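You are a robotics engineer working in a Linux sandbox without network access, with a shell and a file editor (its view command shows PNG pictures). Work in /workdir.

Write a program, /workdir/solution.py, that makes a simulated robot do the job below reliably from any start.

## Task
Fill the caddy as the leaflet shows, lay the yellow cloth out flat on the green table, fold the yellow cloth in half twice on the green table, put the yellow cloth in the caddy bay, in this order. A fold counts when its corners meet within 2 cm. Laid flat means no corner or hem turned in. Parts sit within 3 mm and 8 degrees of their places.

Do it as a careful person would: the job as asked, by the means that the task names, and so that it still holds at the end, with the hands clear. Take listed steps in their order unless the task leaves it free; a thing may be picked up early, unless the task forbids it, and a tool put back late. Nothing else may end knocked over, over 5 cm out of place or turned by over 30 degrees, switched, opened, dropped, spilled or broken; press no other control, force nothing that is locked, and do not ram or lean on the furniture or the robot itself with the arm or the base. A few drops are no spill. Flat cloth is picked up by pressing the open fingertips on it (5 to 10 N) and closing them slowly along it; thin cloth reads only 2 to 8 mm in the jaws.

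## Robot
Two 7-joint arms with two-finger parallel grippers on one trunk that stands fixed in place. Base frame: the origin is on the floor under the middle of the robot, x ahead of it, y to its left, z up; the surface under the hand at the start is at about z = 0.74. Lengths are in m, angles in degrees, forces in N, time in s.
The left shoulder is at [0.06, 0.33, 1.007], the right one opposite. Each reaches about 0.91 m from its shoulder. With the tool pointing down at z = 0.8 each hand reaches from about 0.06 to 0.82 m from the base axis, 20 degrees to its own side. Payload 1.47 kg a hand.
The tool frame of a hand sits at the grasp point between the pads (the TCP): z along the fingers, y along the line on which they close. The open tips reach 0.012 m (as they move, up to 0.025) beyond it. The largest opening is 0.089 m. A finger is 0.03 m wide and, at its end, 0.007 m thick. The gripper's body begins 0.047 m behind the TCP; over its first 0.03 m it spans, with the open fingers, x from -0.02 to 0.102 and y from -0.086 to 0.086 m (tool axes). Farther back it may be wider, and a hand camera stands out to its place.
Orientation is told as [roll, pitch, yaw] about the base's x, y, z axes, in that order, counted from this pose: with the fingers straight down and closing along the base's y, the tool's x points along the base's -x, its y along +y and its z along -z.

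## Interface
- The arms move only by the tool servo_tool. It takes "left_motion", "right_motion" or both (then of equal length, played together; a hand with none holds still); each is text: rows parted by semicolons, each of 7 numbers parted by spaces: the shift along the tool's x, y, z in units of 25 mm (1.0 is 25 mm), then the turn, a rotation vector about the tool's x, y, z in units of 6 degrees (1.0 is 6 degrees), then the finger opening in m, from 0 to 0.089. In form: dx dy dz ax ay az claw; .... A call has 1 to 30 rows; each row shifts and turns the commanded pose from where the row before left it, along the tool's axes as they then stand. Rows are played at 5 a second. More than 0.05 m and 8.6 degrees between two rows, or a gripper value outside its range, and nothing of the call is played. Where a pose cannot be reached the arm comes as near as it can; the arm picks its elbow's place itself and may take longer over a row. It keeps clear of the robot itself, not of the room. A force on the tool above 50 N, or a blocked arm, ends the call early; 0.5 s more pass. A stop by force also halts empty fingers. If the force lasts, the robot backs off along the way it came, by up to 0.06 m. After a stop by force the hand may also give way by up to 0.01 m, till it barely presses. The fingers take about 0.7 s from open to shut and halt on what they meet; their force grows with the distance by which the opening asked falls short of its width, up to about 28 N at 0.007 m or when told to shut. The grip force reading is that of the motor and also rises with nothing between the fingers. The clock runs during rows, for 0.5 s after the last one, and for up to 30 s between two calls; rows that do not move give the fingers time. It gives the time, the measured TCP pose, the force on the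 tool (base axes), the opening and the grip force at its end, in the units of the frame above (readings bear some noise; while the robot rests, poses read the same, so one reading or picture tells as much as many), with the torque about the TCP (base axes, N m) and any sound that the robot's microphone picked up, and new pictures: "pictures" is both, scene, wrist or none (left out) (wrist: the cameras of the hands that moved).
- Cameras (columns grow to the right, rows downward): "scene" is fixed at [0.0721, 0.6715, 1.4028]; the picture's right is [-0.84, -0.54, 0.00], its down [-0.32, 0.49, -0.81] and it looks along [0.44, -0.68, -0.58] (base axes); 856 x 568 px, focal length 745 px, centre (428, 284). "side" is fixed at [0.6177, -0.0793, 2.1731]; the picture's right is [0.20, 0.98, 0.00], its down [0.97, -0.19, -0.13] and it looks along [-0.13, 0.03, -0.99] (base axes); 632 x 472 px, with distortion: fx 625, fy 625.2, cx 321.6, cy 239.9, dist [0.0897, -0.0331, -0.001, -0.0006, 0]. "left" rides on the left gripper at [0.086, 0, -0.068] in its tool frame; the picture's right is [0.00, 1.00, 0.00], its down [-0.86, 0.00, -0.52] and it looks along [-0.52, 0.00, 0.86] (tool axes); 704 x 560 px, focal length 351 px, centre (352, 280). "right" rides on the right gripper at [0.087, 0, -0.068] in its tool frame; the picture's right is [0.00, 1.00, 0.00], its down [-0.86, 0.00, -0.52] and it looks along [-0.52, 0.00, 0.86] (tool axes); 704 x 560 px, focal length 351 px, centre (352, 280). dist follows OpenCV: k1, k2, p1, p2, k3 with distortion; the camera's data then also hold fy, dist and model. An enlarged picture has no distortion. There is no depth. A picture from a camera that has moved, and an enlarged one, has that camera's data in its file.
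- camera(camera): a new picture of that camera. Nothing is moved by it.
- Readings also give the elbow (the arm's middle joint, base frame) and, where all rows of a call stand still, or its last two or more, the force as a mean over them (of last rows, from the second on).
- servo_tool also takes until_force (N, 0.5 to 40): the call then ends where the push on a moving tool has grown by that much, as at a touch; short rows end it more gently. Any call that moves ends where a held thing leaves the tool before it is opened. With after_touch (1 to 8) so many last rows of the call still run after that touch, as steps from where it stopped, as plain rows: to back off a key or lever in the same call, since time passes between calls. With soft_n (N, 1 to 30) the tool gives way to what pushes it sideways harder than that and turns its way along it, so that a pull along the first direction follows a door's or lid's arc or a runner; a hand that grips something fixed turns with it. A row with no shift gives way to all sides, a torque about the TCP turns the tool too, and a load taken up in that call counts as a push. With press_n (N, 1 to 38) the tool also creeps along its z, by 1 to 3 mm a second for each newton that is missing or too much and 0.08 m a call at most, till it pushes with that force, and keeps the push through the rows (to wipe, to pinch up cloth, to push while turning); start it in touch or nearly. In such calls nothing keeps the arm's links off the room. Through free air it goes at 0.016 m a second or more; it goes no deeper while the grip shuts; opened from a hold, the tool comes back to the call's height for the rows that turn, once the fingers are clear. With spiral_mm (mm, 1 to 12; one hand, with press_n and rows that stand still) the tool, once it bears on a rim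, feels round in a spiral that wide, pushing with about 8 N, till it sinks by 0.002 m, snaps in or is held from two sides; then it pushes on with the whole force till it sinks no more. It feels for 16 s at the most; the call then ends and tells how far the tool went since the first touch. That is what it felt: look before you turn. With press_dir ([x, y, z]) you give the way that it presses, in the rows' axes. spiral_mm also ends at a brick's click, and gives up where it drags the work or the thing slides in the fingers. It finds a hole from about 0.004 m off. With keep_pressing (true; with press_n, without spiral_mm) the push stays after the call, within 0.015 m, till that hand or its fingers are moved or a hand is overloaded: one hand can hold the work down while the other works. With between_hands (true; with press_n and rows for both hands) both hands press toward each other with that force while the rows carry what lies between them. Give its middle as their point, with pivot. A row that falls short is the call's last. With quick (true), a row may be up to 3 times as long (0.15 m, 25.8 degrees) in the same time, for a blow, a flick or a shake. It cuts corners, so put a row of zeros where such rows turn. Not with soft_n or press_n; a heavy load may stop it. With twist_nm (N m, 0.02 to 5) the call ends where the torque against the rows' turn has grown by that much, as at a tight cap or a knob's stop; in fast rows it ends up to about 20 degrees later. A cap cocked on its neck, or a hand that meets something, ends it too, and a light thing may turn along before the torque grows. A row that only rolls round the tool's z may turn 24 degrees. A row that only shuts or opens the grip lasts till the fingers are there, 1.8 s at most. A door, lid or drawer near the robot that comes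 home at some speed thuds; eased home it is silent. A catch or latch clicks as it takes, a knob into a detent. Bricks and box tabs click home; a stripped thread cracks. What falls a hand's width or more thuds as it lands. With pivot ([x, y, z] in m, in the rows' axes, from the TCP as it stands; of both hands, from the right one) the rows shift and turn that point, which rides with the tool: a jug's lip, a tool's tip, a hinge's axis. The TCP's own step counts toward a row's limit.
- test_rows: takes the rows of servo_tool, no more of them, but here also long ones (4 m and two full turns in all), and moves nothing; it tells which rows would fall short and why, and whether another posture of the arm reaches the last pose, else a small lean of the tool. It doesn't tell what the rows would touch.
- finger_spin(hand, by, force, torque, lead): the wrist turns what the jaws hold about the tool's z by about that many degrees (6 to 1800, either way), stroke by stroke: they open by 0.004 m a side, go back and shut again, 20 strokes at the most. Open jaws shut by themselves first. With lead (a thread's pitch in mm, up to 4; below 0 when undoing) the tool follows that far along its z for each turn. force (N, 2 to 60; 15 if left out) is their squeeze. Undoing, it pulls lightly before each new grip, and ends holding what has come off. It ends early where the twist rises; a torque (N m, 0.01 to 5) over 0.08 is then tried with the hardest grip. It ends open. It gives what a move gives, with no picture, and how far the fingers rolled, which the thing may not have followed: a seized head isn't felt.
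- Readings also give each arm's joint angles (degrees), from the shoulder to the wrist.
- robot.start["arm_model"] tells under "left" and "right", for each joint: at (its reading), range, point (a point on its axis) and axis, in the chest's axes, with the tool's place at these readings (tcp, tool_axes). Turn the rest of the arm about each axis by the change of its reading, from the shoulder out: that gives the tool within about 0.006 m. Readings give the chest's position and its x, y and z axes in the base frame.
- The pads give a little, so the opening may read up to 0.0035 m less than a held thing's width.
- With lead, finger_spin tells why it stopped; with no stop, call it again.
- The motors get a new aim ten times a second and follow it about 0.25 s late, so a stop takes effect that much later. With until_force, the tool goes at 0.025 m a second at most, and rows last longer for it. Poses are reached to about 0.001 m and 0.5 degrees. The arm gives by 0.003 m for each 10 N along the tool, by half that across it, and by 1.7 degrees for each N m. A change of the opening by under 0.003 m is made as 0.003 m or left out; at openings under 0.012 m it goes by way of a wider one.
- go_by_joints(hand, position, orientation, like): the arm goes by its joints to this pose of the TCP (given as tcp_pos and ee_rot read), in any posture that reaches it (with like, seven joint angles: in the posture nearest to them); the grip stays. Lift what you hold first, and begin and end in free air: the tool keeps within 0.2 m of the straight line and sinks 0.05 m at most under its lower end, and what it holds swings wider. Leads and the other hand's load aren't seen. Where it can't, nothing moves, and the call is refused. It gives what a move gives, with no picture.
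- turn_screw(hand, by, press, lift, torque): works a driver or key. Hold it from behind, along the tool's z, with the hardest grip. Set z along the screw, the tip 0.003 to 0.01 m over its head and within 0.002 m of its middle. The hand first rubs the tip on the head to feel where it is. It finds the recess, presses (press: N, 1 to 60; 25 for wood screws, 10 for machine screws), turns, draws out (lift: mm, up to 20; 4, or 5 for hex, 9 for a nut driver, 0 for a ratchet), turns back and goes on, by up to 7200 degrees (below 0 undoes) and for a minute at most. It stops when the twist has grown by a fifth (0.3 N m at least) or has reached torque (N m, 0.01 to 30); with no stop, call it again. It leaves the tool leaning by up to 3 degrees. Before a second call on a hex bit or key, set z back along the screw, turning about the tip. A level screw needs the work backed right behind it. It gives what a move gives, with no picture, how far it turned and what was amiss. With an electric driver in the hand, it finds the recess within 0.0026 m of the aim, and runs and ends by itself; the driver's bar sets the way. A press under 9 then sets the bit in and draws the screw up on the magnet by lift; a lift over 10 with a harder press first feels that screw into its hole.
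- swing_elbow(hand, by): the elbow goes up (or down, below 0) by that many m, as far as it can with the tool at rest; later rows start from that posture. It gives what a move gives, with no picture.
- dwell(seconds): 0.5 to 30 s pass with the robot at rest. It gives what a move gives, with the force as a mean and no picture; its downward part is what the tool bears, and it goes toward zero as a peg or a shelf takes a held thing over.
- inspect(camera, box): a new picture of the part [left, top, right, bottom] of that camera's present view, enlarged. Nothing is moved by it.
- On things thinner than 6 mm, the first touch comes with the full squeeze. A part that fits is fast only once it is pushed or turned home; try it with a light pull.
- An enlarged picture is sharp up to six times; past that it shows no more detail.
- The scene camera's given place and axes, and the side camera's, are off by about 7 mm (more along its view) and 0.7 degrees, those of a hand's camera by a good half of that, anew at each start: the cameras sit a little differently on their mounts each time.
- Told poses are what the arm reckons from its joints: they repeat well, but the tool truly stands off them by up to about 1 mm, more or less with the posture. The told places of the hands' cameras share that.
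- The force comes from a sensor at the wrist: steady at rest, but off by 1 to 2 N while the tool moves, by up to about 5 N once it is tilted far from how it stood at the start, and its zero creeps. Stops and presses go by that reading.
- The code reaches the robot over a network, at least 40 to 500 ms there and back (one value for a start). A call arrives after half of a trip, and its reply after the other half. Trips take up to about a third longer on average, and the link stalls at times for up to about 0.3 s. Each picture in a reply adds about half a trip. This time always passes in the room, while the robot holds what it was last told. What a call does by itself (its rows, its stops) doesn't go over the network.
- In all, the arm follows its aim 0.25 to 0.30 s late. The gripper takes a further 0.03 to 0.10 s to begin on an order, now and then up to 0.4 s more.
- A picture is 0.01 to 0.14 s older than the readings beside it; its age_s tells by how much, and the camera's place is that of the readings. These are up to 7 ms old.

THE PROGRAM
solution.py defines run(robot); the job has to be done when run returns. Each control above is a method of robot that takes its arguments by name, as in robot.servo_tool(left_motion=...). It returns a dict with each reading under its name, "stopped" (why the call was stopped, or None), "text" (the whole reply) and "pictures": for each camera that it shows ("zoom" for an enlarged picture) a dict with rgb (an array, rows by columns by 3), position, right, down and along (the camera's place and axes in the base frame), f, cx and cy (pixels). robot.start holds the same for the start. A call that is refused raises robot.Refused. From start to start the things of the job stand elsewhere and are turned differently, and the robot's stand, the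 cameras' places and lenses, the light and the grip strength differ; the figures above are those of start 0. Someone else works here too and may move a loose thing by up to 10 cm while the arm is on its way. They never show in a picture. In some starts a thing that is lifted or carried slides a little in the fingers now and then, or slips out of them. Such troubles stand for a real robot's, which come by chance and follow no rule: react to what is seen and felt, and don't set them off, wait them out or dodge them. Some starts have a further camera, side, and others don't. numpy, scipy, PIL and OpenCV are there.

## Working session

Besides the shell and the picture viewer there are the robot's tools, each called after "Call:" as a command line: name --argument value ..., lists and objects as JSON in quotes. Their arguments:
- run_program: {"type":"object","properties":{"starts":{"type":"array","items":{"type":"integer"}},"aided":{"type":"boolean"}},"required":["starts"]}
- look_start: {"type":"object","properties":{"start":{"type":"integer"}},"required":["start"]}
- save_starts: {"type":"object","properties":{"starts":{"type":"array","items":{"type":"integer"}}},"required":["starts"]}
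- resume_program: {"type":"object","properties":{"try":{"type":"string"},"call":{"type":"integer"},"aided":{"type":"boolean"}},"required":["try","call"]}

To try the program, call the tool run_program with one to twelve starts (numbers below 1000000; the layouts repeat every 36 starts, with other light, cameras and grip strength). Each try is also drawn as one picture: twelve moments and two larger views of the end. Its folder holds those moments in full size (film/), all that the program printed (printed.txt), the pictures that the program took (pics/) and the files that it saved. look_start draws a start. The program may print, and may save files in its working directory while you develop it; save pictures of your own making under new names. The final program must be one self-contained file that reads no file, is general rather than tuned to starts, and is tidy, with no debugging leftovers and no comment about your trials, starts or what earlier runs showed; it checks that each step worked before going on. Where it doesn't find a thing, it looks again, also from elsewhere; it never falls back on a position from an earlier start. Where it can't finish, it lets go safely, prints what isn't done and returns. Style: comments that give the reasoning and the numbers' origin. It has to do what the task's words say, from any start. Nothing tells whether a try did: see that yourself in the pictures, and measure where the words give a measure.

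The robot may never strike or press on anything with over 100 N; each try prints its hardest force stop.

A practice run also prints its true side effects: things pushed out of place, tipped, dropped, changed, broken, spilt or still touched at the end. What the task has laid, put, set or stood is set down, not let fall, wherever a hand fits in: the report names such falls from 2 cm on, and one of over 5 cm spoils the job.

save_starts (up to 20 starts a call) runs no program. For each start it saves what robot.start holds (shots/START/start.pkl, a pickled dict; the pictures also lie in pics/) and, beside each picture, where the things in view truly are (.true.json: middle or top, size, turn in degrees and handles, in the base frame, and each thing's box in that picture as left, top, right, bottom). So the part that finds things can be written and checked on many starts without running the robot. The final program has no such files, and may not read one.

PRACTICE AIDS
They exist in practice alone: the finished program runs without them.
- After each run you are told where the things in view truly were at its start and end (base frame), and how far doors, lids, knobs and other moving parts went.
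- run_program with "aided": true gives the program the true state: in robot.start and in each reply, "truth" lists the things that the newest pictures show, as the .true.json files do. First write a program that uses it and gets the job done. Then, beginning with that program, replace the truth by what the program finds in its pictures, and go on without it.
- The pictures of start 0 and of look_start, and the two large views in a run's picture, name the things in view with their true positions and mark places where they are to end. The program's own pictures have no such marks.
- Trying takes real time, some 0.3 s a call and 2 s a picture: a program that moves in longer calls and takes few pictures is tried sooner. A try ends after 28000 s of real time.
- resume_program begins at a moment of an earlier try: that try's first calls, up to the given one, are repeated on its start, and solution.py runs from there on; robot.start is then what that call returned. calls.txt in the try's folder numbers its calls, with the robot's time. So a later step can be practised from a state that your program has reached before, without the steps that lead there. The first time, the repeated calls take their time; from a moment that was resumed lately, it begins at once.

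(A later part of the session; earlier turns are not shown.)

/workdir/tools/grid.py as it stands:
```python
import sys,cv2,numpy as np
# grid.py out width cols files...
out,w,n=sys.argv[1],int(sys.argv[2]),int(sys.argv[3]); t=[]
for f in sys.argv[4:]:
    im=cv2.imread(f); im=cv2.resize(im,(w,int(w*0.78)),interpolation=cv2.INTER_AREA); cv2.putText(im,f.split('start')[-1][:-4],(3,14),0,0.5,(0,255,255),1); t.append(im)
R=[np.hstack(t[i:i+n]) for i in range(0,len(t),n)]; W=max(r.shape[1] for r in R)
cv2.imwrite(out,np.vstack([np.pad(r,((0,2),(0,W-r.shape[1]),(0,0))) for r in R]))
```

```bash
cd /workdir; cat src/80_handle.py
```

```text
# ---------------------------------------------------------------- holding the cloth

LAYER = 0.0013      # a pressed layer, measured by touch
HANG = 0.33         # fingertips this high above the table let the cloth hang free from two corners


def holding(bench, hand, xy, height, yaw, lean=(0, 0)):
    """The pose with the fingertips so high above this place that is in reach and clear of
    things, leaning out no more than it has to."""
    points = hand_points(0.0)
    for angle, aside in product(range(0, 69, 4), (0, -25, 25)):
        pose = Pose((0, 0), 0, yaw, lean + angle * towards(azimuth(hand, xy) + aside))
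        pose = pose.shifted(lifted(xy, 0) - pose.world((0, 0, TIP)))
        pose = pose.shifted((0, 0, TABLE + height - pose.world(points)[:, 2].min()))
        if stretch_of(hand, pose) < ARM - 0.02 and bench.clearance(pose.world(points)) > 0.008:
            return pose
    raise Trouble("a place for the cloth is out of reach")


def arms_apart(bench, poses):
    """The gap between the two arms at these poses, each covered with a row of balls."""
    balls = []
    for hand, pose in poses.items():
        joints = bench.posture(hand, pose)
        if joints is None:
            return -np.inf
        elbow, wrist = bench.rig.arms[hand].forward(joints)[2][3:5]
        tool = pose.world([(0, 0, 0), (0, 0, -0.07), (0, 0, -0.15), (0, 0, -0.23), (0.09, 0, -0.07)])
        balls.append(np.vstack([tool, np.linspace(wrist, elbow, 4)]))
    radii = np.array([0.035, 0.062, 0.062, 0.065, 0.035, 0.06, 0.075, 0.09, 0.1])
    return (np.linalg.norm(balls[0][:, None] - balls[1], axis=2) - radii[:, None] - radii).min()


def as_ways(stations):
    return {hand: [poses[hand] for poses in stations] for hand in stations[0]}


class Pinch:
    """Where the fingers gather the cloth, the direction in which they close (into the cloth, if
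    it is at the rim), and the opening from which they start. With both fingers on the cloth,
    friction draws up the top layer alone. At a hem the inner finger pins all layers and stands
    still, while the outer one, lower by a step, pushes them up against it."""

    def __init__(self, xy, across, opening, step=0.0):
        self.xy, self.across, self.opening, self.step = np.array(xy, float), unit(across), opening, step
        self.held = self.xy + (step > 0) * (opening / 2 - 0.006) * self.across

    @classmethod
    def at_hem(cls, xy, inward, opening=0.036, step=0.0015):
        """With the outer finger 5 mm off the hem."""
        return cls(xy + (opening / 2 - 0.005) * unit(inward), inward, opening, step)

    @classmethod
    def choices(cls, vertex, along):
        """The pinches at a vertex, those that close most squarely to this direction first. Where
        the cloth is rolled or lies in an unknown number of layers, both fingers go on it."""
        if vertex.clean > 0.4:
            pinches = [cls.at_hem(vertex.xy + 0.02 * leg, inward) for leg, inward in vertex.legs]
            return sorted(pinches, key=lambda pinch: abs(pinch.across @ along))
        turns = [0] + sorted((40, -40), key=lambda turn: abs(turned(vertex.inward, turn) @ along))
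        return [cls(vertex.xy + 0.028 * vertex.inward, turned(vertex.inward, turn), 0.04) for turn in turns]

    def tilt(self, opening):
        """The lean that makes the step; the outer fingertip, 7 mm thick, bears with its outer edge."""
        return min(np.degrees(self.step / (opening + 0.007)), 16) * self.across

    def poses(self, bench, hand):
        """The poses for it, each with its slant. A hand may slant about the line of the jaws
        alone, since both fingertips have to bear; they then do so with a corner."""
        if self.xy[0] + (self.across[0] if self.step < 0 else -abs(self.across[0])) * self.opening / 2 < bench.front + 0.004:
            return []
        floor = BAY_FLOOR if bench.caddy.in_bay(self.xy) > 0 else TABLE
        points, found = hand_points(self.opening), []
        for yaw, slant in product(yaw_choices(hand, self.xy, heading(self.across) - 90), (0, 9, -9, 18, -18, 27, -27, 36, -36)):
            pose = Pose((0, 0), 0, yaw, slant * towards(yaw) + self.tilt(self.opening))
            pose = pose.shifted(lifted(self.xy, 0) - pose.world((np.clip(slant / 2500, -0.01, 0.01), 0, TIP)))
            pose = pose.shifted((0, 0, floor - pose.world(points)[:, 2].min()))
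            if stretch_of(hand, pose.shifted((0, 0, 0.07))) < ARM - 0.012 and bench.clearance(pose.world(points)) > 0.006:
                found.append((abs(slant), pose))
        return found

    def pose(self, bench, hand, yaw):
        """The most upright pose for it near this yaw."""
        for _, pose in sorted(self.poses(bench, hand), key=lambda option: option[0] + 0.1 * abs(option[1].yaw - yaw)):
            if bench.posture(hand, pose) is not None:
                return pose
        raise Trouble("the cloth is out of reach")

    def narrowed(self, pose, opening):
        """The pose with the inner fingertip in the same place, at another opening."""
        side = np.sign(pose.axes[:2, 1] @ self.across)
        pin = pose.world((0, side * self.opening / 2, tip_reach(self.opening)))
        pose = Pose((0, 0), 0, pose.yaw, pose.lean + self.tilt(opening) - self.tilt(self.opening))
        return pose.shifted(pin - pose.world((0, side * opening / 2, tip_reach(opening))))

    def rows(self, pose, openings):
        """Rows that move the outer finger alone. The arm follows a row later than the fingers
        do, so its part comes a row earlier."""
        poses = [self.narrowed(pose, opening) for opening in [*openings, openings[-1]]]
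        return [a.row_to(b, opening) for a, b, opening in zip(poses, poses[1:], openings)]


def has_cloth(rig, hand):
    """Empty jaws read 0; a single layer reads 1.5 mm."""
    return rig.asked[hand] == 0 and rig.width(hand) > 0.0007


def check_grip(rig, hands):
    if not all(has_cloth(rig, hand) for hand in hands):
        raise Trouble("the cloth is not in the fingers")


def hover(bench, pinches, poses):
    for hand in sorted(poses):
        bench.travel(hand, poses[hand].shifted((0, 0, 0.06)), pinches[hand].opening)


def pressing(pose):
    return {"press_n": 7, "press_dir": [float(v) for v in pose.axes.T @ (0, 0, -1)]}


def press_down(rig, hand, pose, opening):
    """Sets the fingertips down with 7 N. The push stays when its call ends."""
    rig.go({hand: pose.shifted((0, 0, 0.001))}, grip=opening, speed=0.025, until_force=5)
    rig.fingers([hand], [opening] * 3, **pressing(pose))


def gather(rig, pinches, poses):
    """Presses the open fingertips on the cloth with 7 N, shuts them and lifts them a little. The
    push stays when its call ends, so two hands can pin the cloth before either draws at it."""
    rig.check(rig.go({hand: pose.shifted((0, 0, 0.02)) for hand, pose in poses.items()}, speed=0.1))
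    for hand, pose in poses.items():
        press_down(rig, hand, pose, pinches[hand].opening)
        log('   PRESS',hand,pinches[hand].step,pinches[hand].opening,1000*(rig.pose(hand).p[2]-pose.p[2]),float(rig.force(hand)[2]),'at',1000*cross(np.array(rig.now[hand+'_torque'])[:2],pinches[hand].across)/-max(rig.force(hand)[2],1)) #D
    for hand, pose in poses.items():
        if pinches[hand].step:
            rig.play({hand: pinches[hand].rows(pose, np.arange(pinches[hand].opening, 0.0119, -0.004))}, **pressing(pose))
    rig.fingers(list(poses), [0.0])
    log('   SHUT',[(h,rig.width(h),rig.now[h+'_grasp_force'],float(rig.force(h)[2])) for h in poses]) #D
    if ZOOM: [zoom(rig,'shut',h) for h in poses] #D
    # Friction on the table may stall the fingers; they close fully once the push is off.
    rig.go({hand: [rig.pose(hand).shifted((0, 0, up)) for up in (0.004, 0.004, 0.022)] for hand in poses}, speed=0.05)
    rig.aim.update({hand: None for hand in poses})


def take_hold(bench, pinches, poses, deeper=0.012):
    """Pinches the cloth from above; a hand that comes up empty tries again, farther in."""
    rig, empty = bench.rig, poses
    gather(rig, pinches, poses)
    log('   GRIP',[(h,rig.width(h),rig.now[h+'_grasp_force'],pinches[h].opening,pinches[h].step,round(np.linalg.norm(poses[h].lean))) for h in poses]) #D
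    for _ in range(2):
        empty = {hand: pose.shifted(lifted(deeper * pinches[hand].across, 0)) for hand, pose in empty.items() if not has_cloth(rig, hand)}
        if empty and min(bench.clearance(pose.world(hand_points(0.045))) for pose in empty.values()) > 0.002:
            for hand in empty:
                rig.fingers([hand], [pinches[hand].opening] * 2)
            gather(rig, pinches, empty)
            log('   REGRIP',[(h,rig.width(h),rig.now[h+'_grasp_force']) for h in empty]) #D
    check_grip(rig, poses)


def release(rig, hands, outward, sweep=0.025):
    """The gathered cloth stands doubled between the fingers. The front one makes way for it to
    spring open, while the rear one stays and then strokes it flat on its way out."""
    if ZOOM: [zoom(rig,'laid',h) for h in hands] #D
    rig.fingers(hands, [0.014] * 3)
    for ahead, up, opening in ((0.015, tip_reach(0.04) - TIP, 0.04), (sweep, 0, 0.04), (0, 0.05, 0.055)):
        rig.go({hand: rig.commanded(hand).shifted(lifted(ahead * outward, up)) for hand in hands}, grip=opening,
               speed=0.05 if ahead else 0.12, settle=ahead < 0.02)
        if ZOOM and ahead: [zoom(rig,'rel',h) for h in hands] #D


def stand_back(bench):
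    """The right hand waits above the caddy's bay, out of the left camera's way."""
    xy, now = bench.caddy.xy + (-0.12, -0.08), bench.rig.pose("right")
    pose = reaching("right", xy, 0.96, np.clip(now.yaw, -270, -60), 0.04)
    if not bench.rig.is_at("right", pose, 0.01):
        if bench.rig.pose("left").p[1] < xy[1] + 0.25:
            park(bench, "left")
        bench.travel("right", pose, 0.055)


def check_caddy(bench):
    """From where it waits, the right hand sees whether the caddy has been moved."""
    stand_back(bench)
    if not track_caddy(bench, bench.rig.look("right")):
        park(bench, "left")
        find_caddy_again(bench, "right")
        stand_back(bench)


def trail(bench, hand):
    """Lets the cloth hang from one hand and lays it out towards the caddy, so that the held point
    comes to lie where the right hand reaches it. Gives that place."""
    rig, end = bench.rig, np.array([bench.front + 0.17, bench.caddy.xy[1] + 0.22])
    # By one corner it hangs 0.38 m long. The last 0.08 m drag it, which unrolls a tucked-in tip.
    course = ((0.46, 0.42), (0.45, 0.39), (0.33, 0.31), (0.16, 0.14), (0.03, 0.03), (0, 0.006))
    yaw, now = 180 if hand == "left" else -180, rig.pose(hand)
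    for share in (1, 0.7, 0.4, 0.1):
        try:
            up = holding(bench, hand, np.maximum(now.p[:2], (bench.front + 0.06, -1)), max(0.25, now.p[2] - TABLE - TIP), now.yaw)
            way = [up] + [holding(bench, hand, end + (0, share * behind), height, yaw) for behind, height in course]
        except Trouble:
            continue
        rig.check(rig.go({hand: way}, speed=0.2))
        release(rig, [hand], towards(-90))
        return end
    raise Trouble("there is no room to lay the cloth")


def put_down(bench):
    """After a mishap: lays down what either hand still holds, and lets go."""
    rig = bench.rig
    hands = [hand for hand in SHOULDER if has_cloth(rig, hand)]
    if hands and rig.pose(hands[0]).p[2] > TABLE + 0.08:
        try:
            if hands[0] == "left":
                rig.fingers(["right"], [0.03] * 2)
                stand_back(bench)
            else:
                park(bench, "left")
            trail(bench, hands[0])
        except Trouble:
            pass
    for hand in SHOULDER:
        if has_cloth(rig, hand):
            rig.go({hand: rig.pose(hand).at(TABLE + TIP + 0.01)}, speed=0.025, until_force=4)
        if rig.asked[hand] == 0 or rig.pose(hand).p[2] < TABLE + 0.05:
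            rig.fingers([hand], [0.035] * 3)
            rig.go({hand: rig.pose(hand).shifted((0, 0, 0.06))})


# ---------------------------------------------------------------- laying it flat

def square_round(outline):
    """The corners of the square that the cloth would cover with its turned-in parts opened. Where
    that is not plain, it is the far hem that is missing, as that was held last."""
    def corners(x):
        return x[:2] + turned(SIDE / 2 * np.array([(-1, -1), (1, -1), (1, 1), (-1, 1)]), x[2])

    def misfit(x):
        outside = np.abs(turned(outline.points[::4] - x[:2], -x[2])).max(1) - SIDE / 2
        return np.log1p((outside / 0.003) ** 2).clip(0, 2.5).mean() + 100 * np.maximum(outside - 0.003, 0).mean() - 5 * x[0]

    box = np.float64(cv2.boxPoints(cv2.minAreaRect(np.float32(outline.points))))
    starts = [(*(b + SIDE / 2 * (unit(a - b) + unit(c - b))), heading(a - b)) for a, b, c in zip(box, np.roll(box, 1, 0), np.roll(box, 2, 0))]
    fits = [minimize(misfit, x, method="Nelder-Mead", options={"initial_simplex": x + np.diag([0.004, 0.004, 2, 0])[:, :3], "xatol": 0.01, "fatol": 1e-3})
            for x in np.array(starts)]
    return corners(min(fits, key=lambda fit: fit.fun).x)


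def flaws_of(outline):
    """The places at which cloth is missing from that square, the deepest first: how deep, the
    point of the outline there, and the direction outward."""
    corners, flaws = square_round(outline), []
    for a, b in zip(corners, np.roll(corners, 1, 0)):
        for place in (a + t * (b - a) for t in (0, 0.2, 0.5, 0.8)):
            rim = outline.points[np.linalg.norm(outline.points - place, axis=1).argmin()]
            if outline.depth(place) < 0:
                # A small gap tells little of its direction; that is then outward from the middle.
                flaws.append((np.linalg.norm(place - rim), rim, unit(place - rim + 0.05 * (place - corners.mean(0)))))
    return sorted(flaws, key=lambda flaw: -flaw[0])


def smooth_out(bench, depth, rim, outward):
    """One finger pins the cloth behind a flap that lies on top of it. The other one glides
    outward just above the cloth, rolls the flap open and irons its crease."""
    rig, opening = bench.rig, min(2 * depth + 0.05, 0.084)
    stroke = Pinch(rim + (opening / 2 - depth - 0.035) * outward, -outward, opening, -0.0006)
    pose = stroke.pose(bench, "left", 180)
    first = stroke.narrowed(pose, 0.014)
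    bench.travel("left", first.shifted((0, 0, 0.04)), 0.014)
    rig.check(rig.go({"left": first.shifted((0, 0, 0.014))}))
    press_down(rig, "left", first, 0.014)
    if ZOOM: zoom(bench,'pin') #D
    rig.play({"left": stroke.rows(pose, np.linspace(0.014, opening, int(opening / 0.005)))}, **pressing(first))
    if ZOOM: zoom(bench,'spread') #D
    rig.go({"left": rig.pose("left").shifted((0, 0, 0.05))}, grip=opening)


def smoothed(bench, outline):
    """Strokes out the flaws of a cloth that is at least three quarters open, for as long as that
    helps; it can't help what is tucked under. Gives the new outline."""
    def missing(flaws):
        return sum(depth for depth, _, _ in flaws)

    flaws = flaws_of(outline) if outline.area > 0.75 * SIDE ** 2 else []
    for _ in range(4):
        done = []
        for depth, rim, outward in flaws:
            if depth > 0.007 and len(done) < 3 and all(np.linalg.norm(rim - other) > 0.07 for other in done):
                try:
                    smooth_out(bench, depth, rim, outward)
                    done.append(rim)
                except Trouble as trouble:
                    log('TROUBLE smooth',str(trouble)) #D
                    continue
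        if not done:
            break
        show(outline,'smooth',[Pinch(r,(1,0),0.004) for r in done]) #D
        before, outline = missing(flaws), look_at_cloth(bench)
        flaws = flaws_of(outline)
        state(outline,'s') #D
        if outline.is_flat() or missing(flaws) > 0.85 * before:
            break
    return outline


def rate_corners(outline, held):
    """Rates from 0 to 1 how surely each vertex is a true corner: by its look, by the rating that
    it had when it was last held, and by having hung lowest, which only a corner can do."""
    for vertex in outline.vertices:
        vertex.corner = vertex.clean
    for xy, corner in held:
        vertex = min(outline.vertices, key=lambda v: np.linalg.norm(v.xy - xy) + 3e-4 * v.angle)
        if np.linalg.norm(vertex.xy - xy) < 0.07:
            vertex.corner = max(vertex.corner, 0.7 * corner)
    if held:
        vertex = max(outline.vertices, key=lambda v: min(np.linalg.norm(v.xy - xy) for xy, _ in held))
        vertex.corner = 0.5 + 0.5 * vertex.corner


def drag_out(bench, outline, tried):
    """Lifts the cloth by its most promising tip and lays it out from there."""
    def promise(vertex):
        again = sum(np.linalg.norm(vertex.xy - xy) < 0.03 for xy in tried)
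        return np.linalg.norm(vertex.xy - outline.points.mean(0)) + 0.06 * vertex.corner - 3e-4 * vertex.angle - 0.02 * again

    for vertex in sorted(outline.vertices, key=promise, reverse=True):
        for pinch in Pinch.choices(vertex, left_of(vertex.inward)):
            if vertex.xy[1] < bench.caddy.xy[1] + 0.14:
                park(bench, "right")
            try:
                poses = {"left": pinch.pose(bench, "left", 180)}
            except Trouble:
                continue
            tried.append(vertex.xy)
            show(outline,'drag',[pinch]) #D
            hover(bench, {"left": pinch}, poses)
            take_hold(bench, {"left": pinch}, poses)
            return [(trail(bench, "left"), vertex.corner)]
    raise Trouble("the cloth is out of reach")


def abreast(bench, right, across, height, yaws, leans=None):
    """Poses for both hands, the left one so far across from the right one. Under 0.22 m apart
    the left hand leans away from the right one's camera."""
    leans = leans or dict.fromkeys(SHOULDER, np.zeros(2))
    away = unit(across) * np.clip(450 * (0.22 - np.linalg.norm(across)), 0, 30)
    return {"right": holding(bench, "right", right, height, yaws["right"], leans["right"]),
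            "left": holding(bench, "left", np.add(right, across), height, yaws["left"], leans["left"] - away)}


def lane(bench, corner):
    """Where the right hand lays the cloth: its y, and the x at which it ends. Unless that hand
    holds a corner, up to 0.08 m of cloth spread beyond it, towards the caddy."""
    def cost(option):
        aside, ahead = option
        try:
            lean = holding(bench, "right", (bench.front + ahead + 0.04, bench.caddy.xy[1] + aside), 0.003, -90).lean
        except Trouble:
            return np.inf
        # The leaflet must leave room for both hands' last stroke.
        stroke = [Pose((bench.front + ahead + 0.04, bench.caddy.xy[1] + aside + y), TABLE + TIP, -90) for y in np.arange(0.03, 0.39, 0.07)]
        cramped = min(bench.clearance(pose.world(hand_points(0.04))) for pose in stroke) < 0.006
        return 0.003 * max(np.linalg.norm(lean) - 28, 0) + cramped - ahead - 0.6 * aside

    aside, ahead = min(product((0.185, 0.205) if corner > 0.6 else (0.2, 0.23, 0.26), (0.275, 0.29, 0.305, 0.315)), key=cost)
    return bench.caddy.xy[1] + aside, bench.front + ahead


class Lift:
    """Both hands take the cloth up from their pinches and turn it till it hangs across the
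    table's front edge."""

    def __init__(self, pinches, poses, ends):
        self.pinches, self.poses, self.ends = pinches, poses, ends
        self.middle, self.across = (pinches["left"].held + pinches["right"].held) / 2, pinches["left"].held - pinches["right"].held
        # What the fingers gather along the line between the hands is missing from the span.
        along = unit(self.across)
        self.across -= along * sum(0.003 + 0.02 * abs(pinch.across @ along) * (pinch.step == 0) for pinch in pinches.values())
        self.span, self.turn = np.linalg.norm(self.across), wrap(90 - heading(self.across))
        # The right hand's camera has to point away from the tall parts in the caddy.
        self.yaws = {"right": -90, "left": min((90, 270), key=lambda yaw: abs(yaw - poses["left"].yaw - self.turn))}
        self.twist = sum(abs(poses[hand].yaw + self.turn - self.yaws[hand]) for hand in poses)

    def stations(self, bench, y):
        first, last = self.middle, np.array([max(bench.front + 0.05, 0.3), y + self.span / 2])
        stations = []
        for t, height in ((0, 0.08), (0.15, 0.2), (0.4, 0.29), (0.7, HANG), (1, HANG)):
            across = turned(self.across, t * self.turn)
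            yaws = {hand: (1 - t) * pose.yaw + t * self.yaws[hand] for hand, pose in self.poses.items()}
            leans = {hand: max(0, 1 - 1.5 * t) * pose.lean for hand, pose in self.poses.items()}
            stations.append(abreast(bench, first + t * (last - first) - across / 2, across, height, yaws, leans))
            if arms_apart(bench, stations[-1]) < 0.01:
                raise Trouble("the arms would meet")
        return stations


def edges_of(outline):
    """The nearly straight pieces of the outline that are long enough to lift the cloth by, with
    their worth, the best first. A whole hem from corner to corner is worth most."""
    edges = []
    for a, b in product(outline.vertices, repeat=2):
        length = np.linalg.norm(b.xy - a.xy)
        if 0.19 < length < SIDE + 0.025:
            stray = np.abs(cross(unit(b.xy - a.xy), outline.stretch(a.index, b.index) - a.xy)).max()
            if stray < 0.04:
                whole = np.exp(-((length - SIDE) / 0.02) ** 2) * max(a.corner, b.corner)
                worth = sum(v.corner + 0.3 * (v.angle < 110) for v in (a, b)) + 0.4 * whole + min(length, SIDE) / 0.2 - stray / 0.03
                edges.append((worth, a, b))
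    return sorted(edges, key=lambda edge: -edge[0])


def plan_lift(bench, right, left):
    """The handiest way to lift the cloth by these two vertices, with its stations and lane, or None."""
    lifts = []
    if left.xy[1] - right.xy[1] > -0.07:
        # In degrees of the wrists' twist: a second choice of pinch costs 200, a degree of slant 6.
        holds = [[(200 * rank + 6 * slant, pinch, pose) for rank, pinch in enumerate(Pinch.choices(vertex, unit(left.xy - right.xy)))
                  for slant, pose in pinch.poses(bench, hand)] for hand, vertex in (("right", right), ("left", left))]
        for r, l in product(*holds):
            lift = Lift({"right": r[1], "left": l[1]}, {"right": r[2], "left": l[2]}, {"right": right, "left": left})
            lifts.append((r[0] + l[0] + lift.twist, lift))
    for _, lift in sorted(lifts, key=lambda option: option[0])[:150]:
        if arms_apart(bench, lift.poses) > 0.01:
            y, last = lane(bench, lift.ends["right"].corner)
            try:
                return lift, lift.stations(bench, y), y, last
            except Trouble:
                continue
    return None


def lay_out(bench, lift, stations, y, last):
    """Hangs the cloth between both hands and draws it over the table's front edge onto the table,
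    which smooths out all that trails behind the hands."""
    rig, span = bench.rig, lift.span
    hover(bench, lift.pinches, lift.poses)
    take_hold(bench, lift.pinches, lift.poses)
    rig.check(rig.go(as_ways(stations), speed=0.2))
    check_grip(rig, SHOULDER)
    right, left = lift.ends["right"], lift.ends["left"]
    if min(right.clean, left.clean) < 0.4 or np.linalg.norm(right.xy - left.xy) < SIDE - 0.015:
        # There may be slack between such holds, up to the cloth's diagonal.
        rig.go({"left": rig.commanded("left").shifted((0, 0.38 - span, 0))}, speed=0.025, until_force=3)
        span = rig.pose("left").world((0, 0, TIP))[1] - y - 0.008
        log('   STRETCH',lift.span,span) #D
        check_grip(rig, SHOULDER)
    first = max(bench.front - 0.03, 0.25)
    course = ((first, HANG), (first, HANG - 0.06), (first + 0.05, HANG - 0.12), (last - 0.08, 0.045), (last - 0.02, 0.012))
    way = [abreast(bench, (x, y), (0, span), height, lift.yaws) for x, height in course]
    # The hands end with the lean that their last stroke needs.
    way.append({hand: pose.shifted((-0.04, 0, 0)) for hand, pose in abreast(bench, (last + 0.04, y), (0, span), 0.0035, lift.yaws).items()})
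    rig.check(rig.go(as_ways(way), speed=0.15))
    log('   LAID',[rig.width(h) for h in SHOULDER],[rig.pose(h).lean for h in SHOULDER],[rig.is_at(h,way[-1][h]) for h in SHOULDER],y-bench.caddy.xy[1],last-bench.front) #D
    release(rig, list(SHOULDER), towards(0))
    return [(np.array([last, y]), right.corner), (np.array([last, y + span]), left.corner)]


def ironed(bench, outline):
    """Corners that were pinched keep a curl, which would tuck them in when the cloth is folded."""
    corners = outline.quad()[0]
    for corner in corners:
        outward = unit(corner - corners.mean(0))
        try:
            smooth_out(bench, 0.012, corner - 0.012 * outward, outward)
        except Trouble as trouble:
            log('TROUBLE iron',str(trouble)) #D
            continue
    outline = look_at_cloth(bench)
    state(outline,'i') #D
    return outline


def lay_flat(bench, good_enough, folded_at=None):
    """Lifts and lays the cloth, each time by better holds, till it lies as a whole square. If it
    lies folded, its top layer alone is taken first, at the places where its corners meet."""
    held, tried, idle, best = [], [], 0, 0
    for _ in range(ROUNDS):
        try:
            check_caddy(bench)
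            outline = look_at_cloth(bench)
            state(outline) #D
            outline = smoothed(bench, outline)
            if outline.is_flat() and good_enough(outline):
                outline = ironed(bench, outline)
                if outline.is_flat() and good_enough(outline):
                    show(outline,'flat') #D
                    return outline
            rate_corners(outline, held)
            for vertex in outline.vertices if folded_at else ():
                vertex.clean, vertex.corner = 0, float(any(np.linalg.norm(vertex.xy - xy) < 0.04 for xy in folded_at))
            # Some ways of lying double come back after every lift; a drag by one tip gets out of them.
            idle = 0 if outline.area > best + 0.003 else idle + 1
            best, folded_at = max(best, outline.area), None
            edges = edges_of(outline)[:6] if outline.area > 0.026 and (idle < 3 or outline.area > 0.07) else []
            # With the later vertex in the right hand the cloth lands on its other face, which
            # brings up what is tucked under, within reach of the strokes.
            holds = [(worth + 0.4 * (right is b and outline.area > 0.065), right, left) for worth, a, b in edges for right, left in ((a, b), (b, a))]
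            plan = next(filter(None, (plan_lift(bench, *hold[1:]) for hold in sorted(holds, key=lambda hold: -hold[0]))), None)
            log('   EDGES',[('%.2f'%w,a.xy.round(2).tolist(),b.xy.round(2).tolist(),'*'*bool(plan and {a,b}==set(plan[0].ends.values()))) for w,a,b in edges]) #D
            if plan:
                show(outline,'lift',plan[0].pinches.values()) #D
                held = lay_out(bench, *plan)
            else:
                held, best = drag_out(bench, outline, tried), 0
        except Trouble as trouble:
            log('TROUBLE',str(trouble)); print('!',str(trouble)[:24],end=' ') #D
            put_down(bench)
    raise Trouble("it did not come to lie flat")
```

```bash
cd /workdir; cat src/50_bench.py src/70_cloth.py; cat /tmp/k6.py; cat tools/fake.py; cat exp4.py exp3.py
```

```text
# ---------------------------------------------------------------- what stands where, and ways round it

CAMERA = np.array([0.086, 0.0, -0.068])     # a hand camera's place in the tool frame


def tip_reach(opening):
    """The fingers swing on links: the tips lie 0.012 m beyond the TCP when wide open."""
    return TIP - 0.013 * (max(opening - 0.012, 0) / 0.077) ** 2


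def hand_points(opening):
    """Points on the hand's outside, in the tool frame, measured in enlarged pictures of it."""
    fingers = [(x, side * (opening / 2 + out), tip_reach(opening) - back) for side in (-1, 1) for x in (-0.015, 0, 0.015)
               for out, back in ((0, 0), (0.007, 0), (0.014, 0.008), (0.014, 0.025), (0.017, 0.044), (0.033, 0.054), (0.047, 0.068))]
    body = [(x, y, z) for x, z in ((-0.02, -0.045), (0.03, -0.045), (-0.033, -0.1), (0.036, -0.1))
            for y in np.linspace(-0.052, 0.052, 7)]
    fittings = [(x, y, z) for y in (-0.02, 0, 0.02) for x, z in
                ((-0.058, -0.08), (-0.04, -0.08), (0.055, -0.085), (0.072, -0.06), (0.09, -0.047), (0.11, -0.06), (0.11, -0.09))]
    return np.vstack([fingers, body, fittings] + [lifted(rim((0.06,), 8)[0], z) for z in (-0.17, -0.26)])


class Bench:
    """What has been seen on the table, and the moves that keep clear of it."""

    def __init__(self, rig):
        self.rig = rig
        self.caddy = self.leaflet = self.front = self.right_end = None
        self.spots = {}         # parts that stand on the table
        self.trust = {}         # how well each was seen there
        self.mirages = []       # places at which a close look did not show the part after all
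        self.stowed = set()     # parts that sit in the caddy

    def seat(self, name):
        return Spot(self.caddy.hole(name), self.caddy.angle, self.caddy.top - PARTS[name].depth)

    def gaps(self, points, without=None):
        """How far each point is from the things that stand on the table and from the wall
        (a little less than that near their edges)."""
        def solid(spot, half, top):
            d = np.abs(turned(points[:, :2] - spot.xy, -spot.angle))
            return np.maximum(np.hypot(*d.T) - half[0] if len(half) == 1 else (d - half).max(1), points[:, 2] - top)

        spots = {**self.spots, **{name: self.seat(name) for name in self.stowed}}
        gaps = [solid(s, PARTS[n].half, s.z + PARTS[n].height) for n, s in spots.items() if n != without]
        # The caddy's top is known to a millimetre, so the fingertips may come nearer to it.
        gaps.append(np.maximum(solid(self.caddy, CADDY_HALF, self.caddy.top - 0.008), self.caddy.in_bay(points)))
        if self.leaflet:
            back, side = turned(points[:, :2] - self.leaflet.xy, -self.leaflet.angle).T
            up = points[:, 2] - TABLE
            gaps.append(np.max([up * SHEET_UP[0] - back * SHEET_UP[2], np.abs(side) - SHEET_HALF, -back,
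                                up - SHEET_LENGTH * SHEET_UP[2], back - SHEET_DEPTH], 0) - 0.005)
        if self.right_end:
            gaps.append(points[:, 1] - (self.right_end - 0.085))    # the wall stands 0.09 m past the table's end
        return np.min(gaps, 0)

    def clearance(self, points, without=None):
        """The least gap of a hand's points, also from the arms' own feet (0.075 m in radius) and
        from the plate that these stand on, which is level with the table."""
        feet = min(np.hypot(*(points[:, :2] - shoulder[:2]).T).min() for shoulder in SHOULDER.values()) - 0.075
        plate = (np.abs(points) - (0.17, 0.49, TABLE)).max(1).min()
        return min(self.gaps(points, without).min(), feet, plate)

    def arm_clearance(self, hand, joints):
        """The housings stand up to 0.11 m round the elbow, 0.09 m round the forearm and 0.06 m round the wrist."""
        elbow, wrist = self.rig.arms[hand].forward(joints)[2][3:5]
        return (self.gaps(np.array([elbow, (elbow + wrist) / 2, wrist])) - (0.11, 0.09, 0.06)).min()

    def posture(self, hand, pose):
        """Joint angles for this pose at which the arm's links are free, or None."""
        joints = self.rig.arms[hand].solve(pose)
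        return joints if joints is not None and self.arm_clearance(hand, joints) > 0.005 else None

    def way(self, hand, goal, points, without=None):
        """Poses with their joint angles: up, across at the lowest level that clears everything
        (if need be by way of the free space near the shoulder), to above the goal."""
        arm, start = self.rig.arms[hand], self.rig.commanded(hand)
        # A way that starts nearer to something than the margin need only not get nearer still.
        best = (min(0.004, self.clearance(start.world(points[points[:, 2] < -0.04]), without) - 0.001), None)

        def raised(pose, level):
            """The pose with its lowest point up at the level, or as near to it as the arm reaches."""
            for lift in np.arange(max(0, level - pose.world(points)[:, 2].min()), -0.01, -0.01):
                higher = pose.at(pose.p[2] + max(lift, 0))
                joints = self.posture(hand, higher)
                if joints is not None:
                    return higher, joints
            return pose, self.rig.joints(hand) if pose is start else None

        def room(a, b):
            along = a + np.linspace(0, 1, 3 + int(np.abs(b - a).max() / 4))[1:, None] * (b - a)
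            swept = np.vstack([tcp + points @ tool.T for tcp, tool, _, _ in map(arm.forward, along)])
            return min(self.clearance(swept, without), swept[:, 2].min() - TABLE, self.arm_clearance(hand, (a + b) / 2) + 0.01)

        # A part whose place is not sure might stand anywhere.
        lowest = max([0.05] + [PARTS[n].height + 0.02 for n in set(PARTS) - self.stowed if self.trust.get(n, 0) < SURE])
        middle = start.mix(goal, 0.5)
        hub = SHOULDER[hand][:2] + 0.42 * towards(azimuth(hand, middle.p))
        for stops in ([], [Pose(hub, TABLE, middle.yaw)], [Pose(hub, TABLE, p.yaw, p.lean) for p in (start, goal)]):
            for level in np.arange(TABLE + lowest, TABLE + 0.3, 0.02):
                corners = [raised(pose, level) for pose in (start, *stops, goal)]
                if all(joints is not None for _, joints in corners):
                    gap = min(room(a[1], b[1]) for a, b in zip(corners, corners[1:]))
                    if gap >= 0.015:
                        return corners
                    best = max(best, (gap, corners), key=lambda b: b[0])
        return best[1]

    def travel(self, hand, goal, opening=None, load=None, without=None):
        """Takes the hand, with the points of its load, to the goal."""
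        rig = self.rig
        # The fingers narrow on the way up, and widen only on the way down.
        narrower = opening is not None and opening < rig.width(hand) - 0.003
        points = hand_points(opening if narrower else rig.width(hand))
        corners = self.way(hand, goal, points if load is None else np.vstack([points, load]), without)
        if corners is None:
            raise Trouble("there is no free way")
        if narrower or corners[0][0].p[2] > rig.commanded(hand).p[2] + 0.002:
            rig.check(rig.go({hand: corners[0][0]}, grip=opening if narrower else None))
        for pose, joints in corners[1:]:
            rig.check(rig.swing(hand, pose, joints))
        if corners[-1][0].p[2] > goal.p[2] + 0.001 or (opening is not None and opening != rig.asked[hand]):
            rig.check(rig.go({hand: goal}, grip=opening, settle=1))
        if not rig.is_at(hand, goal, 0.006):
            raise Trouble("the hand fell short")

    def viewpoint(self, hand, target, distance, yaw, pixel):
        """The least leaning pose, near this yaw, that shows the target at about this pixel
        (the fingers hide the rows past 330), or None."""
        cos, sin = towards(31.2)        # the camera looks in by this angle; its focal length is 351 px
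        aside, down = (pixel[0] - 352) / 351, (pixel[1] - 280) / 351
        spot = CAMERA + distance * unit([-sin - down * cos, aside, cos - down * sin])
        for turn in (0, 25, -25, 50, -50, 90, -90):
            for angle in range(0, 51, 5):
                pose = Pose((0, 0), 0, yaw + turn, angle * towards(azimuth(hand, target)))
                pose = pose.shifted(target - pose.world(spot))
                if (stretch_of(hand, pose) < ARM - 0.02 and self.clearance(pose.world(hand_points(WIDE))) > 0.02
                        and self.posture(hand, pose) is not None):
                    return pose
        return None

    def look_at(self, hand, target, distance, yaw, pixel=(352, 170), opening=WIDE):
        pose = self.viewpoint(hand, np.asarray(target, float), distance, yaw, pixel)
        if pose is None:
            raise Trouble("there is no place to look from")
        self.travel(hand, pose, opening)
        return self.rig.look(hand)


# ---------------------------------------------------------------- seeing the cloth

SIDE = 0.295        # the flat cloth is a square of this side


def cross(a, b):
    return a[..., 0] * b[..., 1] - a[..., 1] * b[..., 0]


def left_of(direction):
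    return np.array([-direction[1], direction[0]])


def line_through(points):
    """The middle of the points, their direction from first to last, and how far they stray."""
    middle = points.mean(0)
    direction = np.linalg.svd(points - middle, full_matrices=False)[2][0]
    direction = direction * np.sign(direction @ (points[-1] - points[0]))
    return middle, direction, np.abs(cross(direction, points - middle)).max()


def meeting(a, b):
    return a[0] + a[1] * cross(b[0] - a[0], b[1]) / (cross(a[1], b[1]) or 1e-9)


class Vertex:
    """A bend of the outline. A true corner that lies flat is sharp and square and has straight
    legs; 'clean' tells from 0 to 1 how much this one looks so."""

    def __init__(self, outline, index):
        self.index, self.xy = index, outline.points[index]
        before, after = (line_through(outline.stretch(index + a, index + b)) for a, b in ((-45, -7), (7, 45)))
        self.angle = 180 - wrap(heading(after[1]) - heading(before[1]))
        self.inward = unit(left_of(before[1]) + left_of(after[1]))
        self.legs = [(-before[1], left_of(before[1])), (after[1], left_of(after[1]))]   # along each, and inward from it
        tip = meeting(before, after)
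        blunt = np.linalg.norm(outline.points - tip, axis=1).min()
        self.clean = np.exp(-((self.angle - 90) / 16) ** 2 - (blunt / 0.007) ** 2 - (max(before[2], after[2]) / 0.003) ** 2)
        if self.clean > 0.4:
            self.xy = tip


class Outline:
    """The cloth as seen from above: points 1 mm apart that run round it anticlockwise."""

    def __init__(self, view, bench, z=TABLE + 0.002):
        corner = np.array([bench.front - 0.1, bench.caddy.xy[1] - 0.3])
        plan = view.from_above(cv2.GaussianBlur(view.masks["cloth"].astype(np.float32), (0, 0), 0.8), corner, (0.8, 1.1), z)
        mask = cv2.morphologyEx((plan > 0.5).astype(np.uint8), cv2.MORPH_OPEN, np.ones((3, 3)))
        contour = max(cv2.findContours(mask, cv2.RETR_EXTERNAL, cv2.CHAIN_APPROX_NONE)[0], key=cv2.contourArea, default=None)
        self.area = 0 if contour is None else cv2.contourArea(contour) * 1e-6
        # Even in a tight crumple it covers 0.015 square metres.
        if self.area < 0.003:
            raise Trouble("the cloth was not seen")
        points = gaussian_filter1d(corner + 0.001 * contour[:, 0, ::-1], 1.0, axis=0, mode="wrap")
        points = points[::int(np.sign(cross(points, np.roll(points, -1, 0)).sum()))]
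        way = np.concatenate([[0], np.cumsum(np.linalg.norm(np.diff(points, axis=0), axis=1))])
        self.points = np.column_stack([np.interp(np.arange(0, way[-1], 0.001), way, p) for p in points.T])
        self.middle = (self.points.min(0) + self.points.max(0)) / 2
        # The open fingers hide the picture's lower corners, and the gripper's body its foot.
        column, row = view.pixel(lifted(self.points, z)).T
        aside = np.abs(column - 352)
        self.whole = bool(np.all((aside < 348) & (row > 4) & (row < np.where(aside > 115, 335, 480))))
        ring = np.float32(self.points)[:, None]
        bends = sorted(np.linalg.norm(self.points - p, axis=1).argmin() for p in cv2.approxPolyDP(ring, 0.005, True)[:, 0])
        self.vertices = [v for v in (Vertex(self, i) for i in bends) if v.angle < 155]
        self.view, self.z = view, z

    def stretch(self, first, last):
        """The points from one index on to another."""
        return self.points[(first + np.arange((last - first) % len(self.points) + 1)) % len(self.points)]

    def depth(self, xy):
        """How far inside the outline a place lies."""
        return cv2.pointPolygonTest(np.float32(self.points)[:, None], (float(xy[0]), float(xy[1])), True)

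    def quad(self):
        """The corners at which its four sides would meet, and how far the outline strays from those sides."""
        box = cv2.boxPoints(cv2.minAreaRect(np.float32(self.points)))
        ends = sorted(np.linalg.norm(self.points - p, axis=1).argmin() for p in box)
        sides = [self.stretch(a, b) for a, b in zip(ends, np.roll(ends, -1))]
        if min(map(len, sides)) < 40:
            return box, np.inf
        lines = [line_through(side[15:-15]) for side in sides]
        corners = np.array([meeting(lines[i - 1], lines[i]) for i in range(4)])
        blunt = [np.linalg.norm(self.points - corner, axis=1).min() for corner in corners]
        return corners, max(blunt + [line[2] for line in lines])

    def is_flat(self):
        """A corner or hem that is turned in takes at least 15 mm, as the cloth bends no tighter."""
        corners, stray = self.quad()
        sides = np.linalg.norm(corners - np.roll(corners, 1, 0), axis=1)
        return self.whole and stray < 0.011 and sides.min() > SIDE - 0.015 and self.area > 0.95 * SIDE ** 2

    def agrees_with(self, view, near):
        """Whether another picture shows the rim near this place where it was, within 8 mm."""
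        inward = np.roll(self.points, -4, 0) - np.roll(self.points, 4, 0)
        inward = left_of(inward.T).T
        close = np.linalg.norm(self.points - near, axis=1) < 0.1
        seen = [view.pixel(lifted(self.points + side * inward, self.z))[close] for side in (1, -1)]
        free = np.maximum(seen[0][:, 1], seen[1][:, 1]) < 310
        inside, outside = (sample(view.masks["cloth"], pixels[free]) for pixels in seen)
        known = np.isfinite(inside + outside)
        return known.sum() < 15 or np.mean((inside - outside)[known]) > 0.4


def look_at_cloth(bench, near=None, distance=0.48, z=TABLE + 0.002, hand="left"):
    """The cloth's outline, from high enough above it that all of it shows."""
    outline = None
    home = np.array([bench.front + 0.18, bench.caddy.xy[1] + 0.35])
    target = home if near is None else near
    for distance, elsewhere in ((distance, (0, 0)), (0.52, (0.2, 0)), (0.56, (0, 0.25)), (0.56, (0, -0.3)), (0.5, (0, 0))):
        try:
            outline = Outline(bench.look_at(hand, lifted(target, TABLE), distance, mid_yaw(hand, SHOULDER[hand] + (1, 0, 0)), (352, 185)), bench, z)
            if outline.whole:
                break
            target = outline.middle
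        except Trouble:
            target = home + elsewhere
    if outline is None:
        raise Trouble("the cloth was not found")
    return outline
exec(open('/workdir/tools/fake.py').read())
for s in (14,16,1,21,22,25,29,31):
  b=bench_of(s); b.stowed=set(PARTS); b.spots={}; b.front-=0.002; f=b.front; cy=b.caddy.xy[1]; print('layout',s,'front %.3f cy %.3f'%(f,cy))
  for fa,th in ((-45,45),(-45,55),(-55,55),(-65,55)):
    row=[]
    for y in np.arange(cy+0.24,cy+0.70,0.09):
      p=tipped((f-0.016,y),-0.024,th,0,0.05,fa); j=b.rig.arms['left'].solve(p); pts=p.world(hand_points(0.05))
      row.append('%.2f:'%y+('-' if j is None else '%d,%d,%d,%d%s'%(j[3],j[4],j[5],j[6],'' if ease(b,p,0.05)>0 else '!')))
    print(' ',fa,th,' '.join(row),'tab %.3f'%np.maximum(f-pts[:,0],pts[:,2]-TABLE).min())
# kinematic stand-in for planning checks
exec(open('/workdir/tools/seg.py').read())
def err(*a): pass
def log(*a): pass
class R:
    class Refused(Exception): pass
    def __init__(s,st): s.start=st
class FakeRig(Rig):
    def __init__(s,st):
        s.W={h:WIDE for h in SHOULDER}; Rig.__init__(s,R(st)); s.P={h:Rig.pose(s,h) for h in SHOULDER}; s.n=0; s.W={h:WIDE for h in SHOULDER}
    def pose(s,h): return s.P[h]
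    def width(s,h): return s.W[h]
    def commanded(s,h): return s.P[h]
    def swing(s,h,p,j): s.P[h]=p; s.now[h+'_joint angles']=j; s.n+=1
    def go(s,ways,grip=None,**k):
        for h,w in ways.items():
            s.P[h]=w[-1] if isinstance(w,list) else w
            if grip is not None: s.W[h]=s.asked[h]=grip
    def look(s,h): return None
def bench_of(s):
    T=truth(s); C=np.array(T['wooden caddy']['centre'][:2]); b=Bench(FakeRig(start(s))); b.caddy=Caddy(C,0); b.front=C[0]-0.208; b.right_end=C[1]-0.508
    b.leaflet=find_leaflet([load(f'/workdir/shots/{s}/pics/000_{c}.png') for c in('right','scene')],b.caddy)
    for n in PARTS: t=T[TN[n]]; b.spots[n]=Spot(t['centre'],t['yaw']-90)
    return b

ROUNDS=12; LEAST=0
def need(ok,why):
    if not ok: raise Trouble(why)
def retruth(bench,hand,tag):
    bench.rig.look(hand); c=cloth_truth()[0]; iu=np.triu_indices(4,1); d=np.linalg.norm(c[:,None]-c,axis=2)[iu]; log('  C',tag,c.round(3).tolist()); print(tag,np.round(1000*d.max()),end=' ')
def run(robot):
    global SPY,VAR,F2
    SPY=robot=Spy(robot); SPY.limit=830; VAR=layout(); folded_at=None
    try:
        bench=cloth_bench(robot)
        for attempt in range(6):
            F2=[(0.05,0.0023),(0.036,0.002),(0.05,0.0017),(0.043,0.0021)][(VAR+attempt)%4]
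            try:
                o=lay_flat(bench,lambda o:can_fold(bench,o),folded_at); folded_at=None
                plan=first_fold(bench,o); plan.make(bench,o); near=np.mean([p.p[:2] for p in plan.way[-1].values()],0)+(0.05,0)
                o=look_at_fold(bench,near,SIDE,0.4); need(o.neat,'untidy1'); folded_at=list(corners_from(o,towards(0))[:2])
                ok=[OpenCorner(bench,o,s).is_full() for s in(1,-1)]
                o=look_at_fold(bench,near,SIDE,0.4)
                print('P%.0f/%.1f'%(1000*F2[0],1000*F2[1]),end=' ')
                park(bench,'right'); second_fold(bench,o).make(bench,o); folded_at=None; near=near+(0,0.073)
                o=look_at_fold(bench,near,SIDE/2,0.3); need(o.neat,'untidy2'); k=OpenCorner(bench,o,1); folded_at=[k.xy]; k.is_full()
                check_caddy(bench)
                into_bay(bench,o).make(bench,o); folded_at=None; near=bench.caddy.world(BAY_MIDDLE)
                o=look_at_fold(bench,near,SIDE/2,0.34); need(o.neat,'untidy3'); k=OpenCorner(bench,o,1); folded_at=[k.xy]; k.is_full()
                for _ in range(2):
                    k.draw_top_layer(0.009); retruth(bench,k.hand,'D'); k.is_full()
                o=look_at_fold(bench,near,SIDE/2,0.34)
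                if SPY.clock>600: break
            except Trouble as t: print('TROUBLE',t,end=' '); log('TROUBLE',str(t)); put_down(bench)
            print('|',end=' ')
    except TimeoutError: print('time')

def run(robot):
    global SPY,VAR
    SPY=robot=Spy(robot); rig=Rig(robot); VAR=layout(); bench=Bench(rig)
    try:
        get_bearings(bench); caddy=bench.caddy
        park(bench,'right'); calibrate(bench,'left'); bench.caddy=caddy; park(bench,'left')
        fill_caddy(bench)
        find_caddy_again(bench,'right')
    except Trouble as t: print('TROUBLE',t)
```

```bash
cd /workdir; ls runs/042*/ runs/042*/film; grep -v '^  #' runs/042*/log.txt | cut -c1-260; python3 tools/grid.py v/a.jpg 1500 4 runs/042*/d*.jpg
```

```text
runs/042_start14/:
calls.txt
d01_fold.jpg
d02_over.jpg
d03_shut.jpg
d04_laid.jpg
d05_fold.jpg
d06_over.jpg
d07_shut.jpg
d08_hang.jpg
d09_half.jpg
d10_laid.jpg
d11_open.jpg
d12_open.jpg
d13_bay.jpg
d14_bay.jpg
film
film.png
log.txt
pics
printed.txt
solution.py

runs/042_start14/film:
00_222s.png
01_236s.png
02_236s.png
03_252s.png
04_266s.png
05_282s.png
06_282s.png
07_298s.png
08_315s.png
09_332s.png
10_332s.png
11_349s.png
STATE F1 0.0430 0.0025 True [0.2957 0.1476 0.2931 0.1445] 3d [0.0036 0.0065] 2d [0.0036 0.0041] [[0.539, 0.481, 0.746], [0.54, 0.477, 0.741], [0.539, 0.181, 0.742], [0.542, 0.183, 0.742]]
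   SLIDE [ 0.0212 -0.2269] 89.4986 0.2944
   EDGE -0.0011 146
   SLIDE [ 0.0047 -0.0009] 0.1493 0.2944
  C shut 293(292) [[0.306, 0.627, 0.76], [0.306, 0.629, 0.751], [0.598, 0.628, 0.742], [0.596, 0.63, 0.742]] w 0.0024
  C laid 23(11) [[0.598, 0.627, 0.761], [0.59, 0.629, 0.762], [0.601, 0.627, 0.742], [0.599, 0.629, 0.742]] w 0.0024
STATE F2 0.0215 0.0031 True [0.1461 0.1454 0.1484 0.1465] 3d [0.0131] 2d [0.0117] [[0.6, 0.63, 0.743], [0.591, 0.633, 0.747], [0.601, 0.627, 0.741], [0.599, 0.63, 0.741]]
   SLIDE [0.14   0.0275] 120.9390 0.2086
   EDGE -0.0008 136
   SLIDE [ 0.0011 -0.0008] 0.0212 0.2086
   CADDY [0.7456 4.3258] held [0. 0.] 0.1 0.0 17.0000
  C shut 35(23) [[0.303, 0.551, 0.784], [0.304, 0.542, 0.785], [0.317, 0.561, 0.759], [0.314, 0.555, 0.764]] w 0.0048
   HANG 14.0000 [array([ 14., -14.]), array([ 14., -14.]), array([ 11., -11.]), array([ 7., -7.]), array([ 4., -4.]), array([0., 0.]), array([0., 0.])]
  C hang 35(27) [[0.364, 0.096, 1.011], [0.359, 0.088, 1.01], [0.382, 0.103, 0.988], [0.376, 0.099, 0.992]] w 0.0048
  C half 35(28) [[0.428, 0.031, 0.908], [0.423, 0.024, 0.906], [0.444, 0.042, 0.884], [0.438, 0.037, 0.888]] w 0.0048
  C laid 36(28) [[0.512, -0.051, 0.793], [0.507, -0.059, 0.791], [0.525, -0.037, 0.769], [0.52, -0.042, 0.772]] w 0.0048
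  C open 32(31) [[0.525, -0.064, 0.785], [0.522, -0.077, 0.78], [0.526, -0.046, 0.772], [0.525, -0.051, 0.773]] w 0.0336
  C open 40(35) [[0.546, -0.087, 0.756], [0.539, -0.095, 0.747], [0.538, -0.06, 0.766], [0.538, -0.063, 0.763]] w 0.0336
STATE BAY 0.0222 0.0142 True [0.1488 0.1578 0.1602 0.1354] 3d [0.0398] 2d [0.035] [[0.546, -0.087, 0.756], [0.539, -0.095, 0.747], [0.538, -0.06, 0.766], [0.538, -0.063, 0.763]]
   TOUCH 0.0600 0.0600 2.9000 6.8000 [0. 0.] [[0.547, -0.088, 0.756], [0.54, -0.095, 0.747], [0.539, -0.06, 0.766], [0.539, -0.063, 0.763]]
   TOUCH 0.0085 0.0070 2.0000 6.3000 [0. 0.] [[0.548, -0.089, 0.747], [0.54, -0.096, 0.746], [0.54, -0.062, 0.766], [0.537, -0.064, 0.759]]
STATE BAY 0.0223 0.0138 True [0.1497 0.1589 0.1605 0.1346] 3d [0.0398] 2d [0.035] [[0.548, -0.088, 0.755], [0.54, -0.096, 0.747], [0.539, -0.061, 0.766], [0.539, -0.064, 0.762]]
```

View /workdir/v/a.jpg

```text
read_image /workdir/v/a.jpg failed: ret.returncode=1, ret.stderr=b'convert: the picture is 6000x4688 pixels; each side may be at most 4096\n'
```

```bash
cd /workdir; python3 tools/grid.py v/a.jpg 400 4 runs/042*/d0[5-9]*.jpg runs/042*/d1[0-3]*.jpg runs/042*/film/0[789]*.png
```

```text
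(no output)
```

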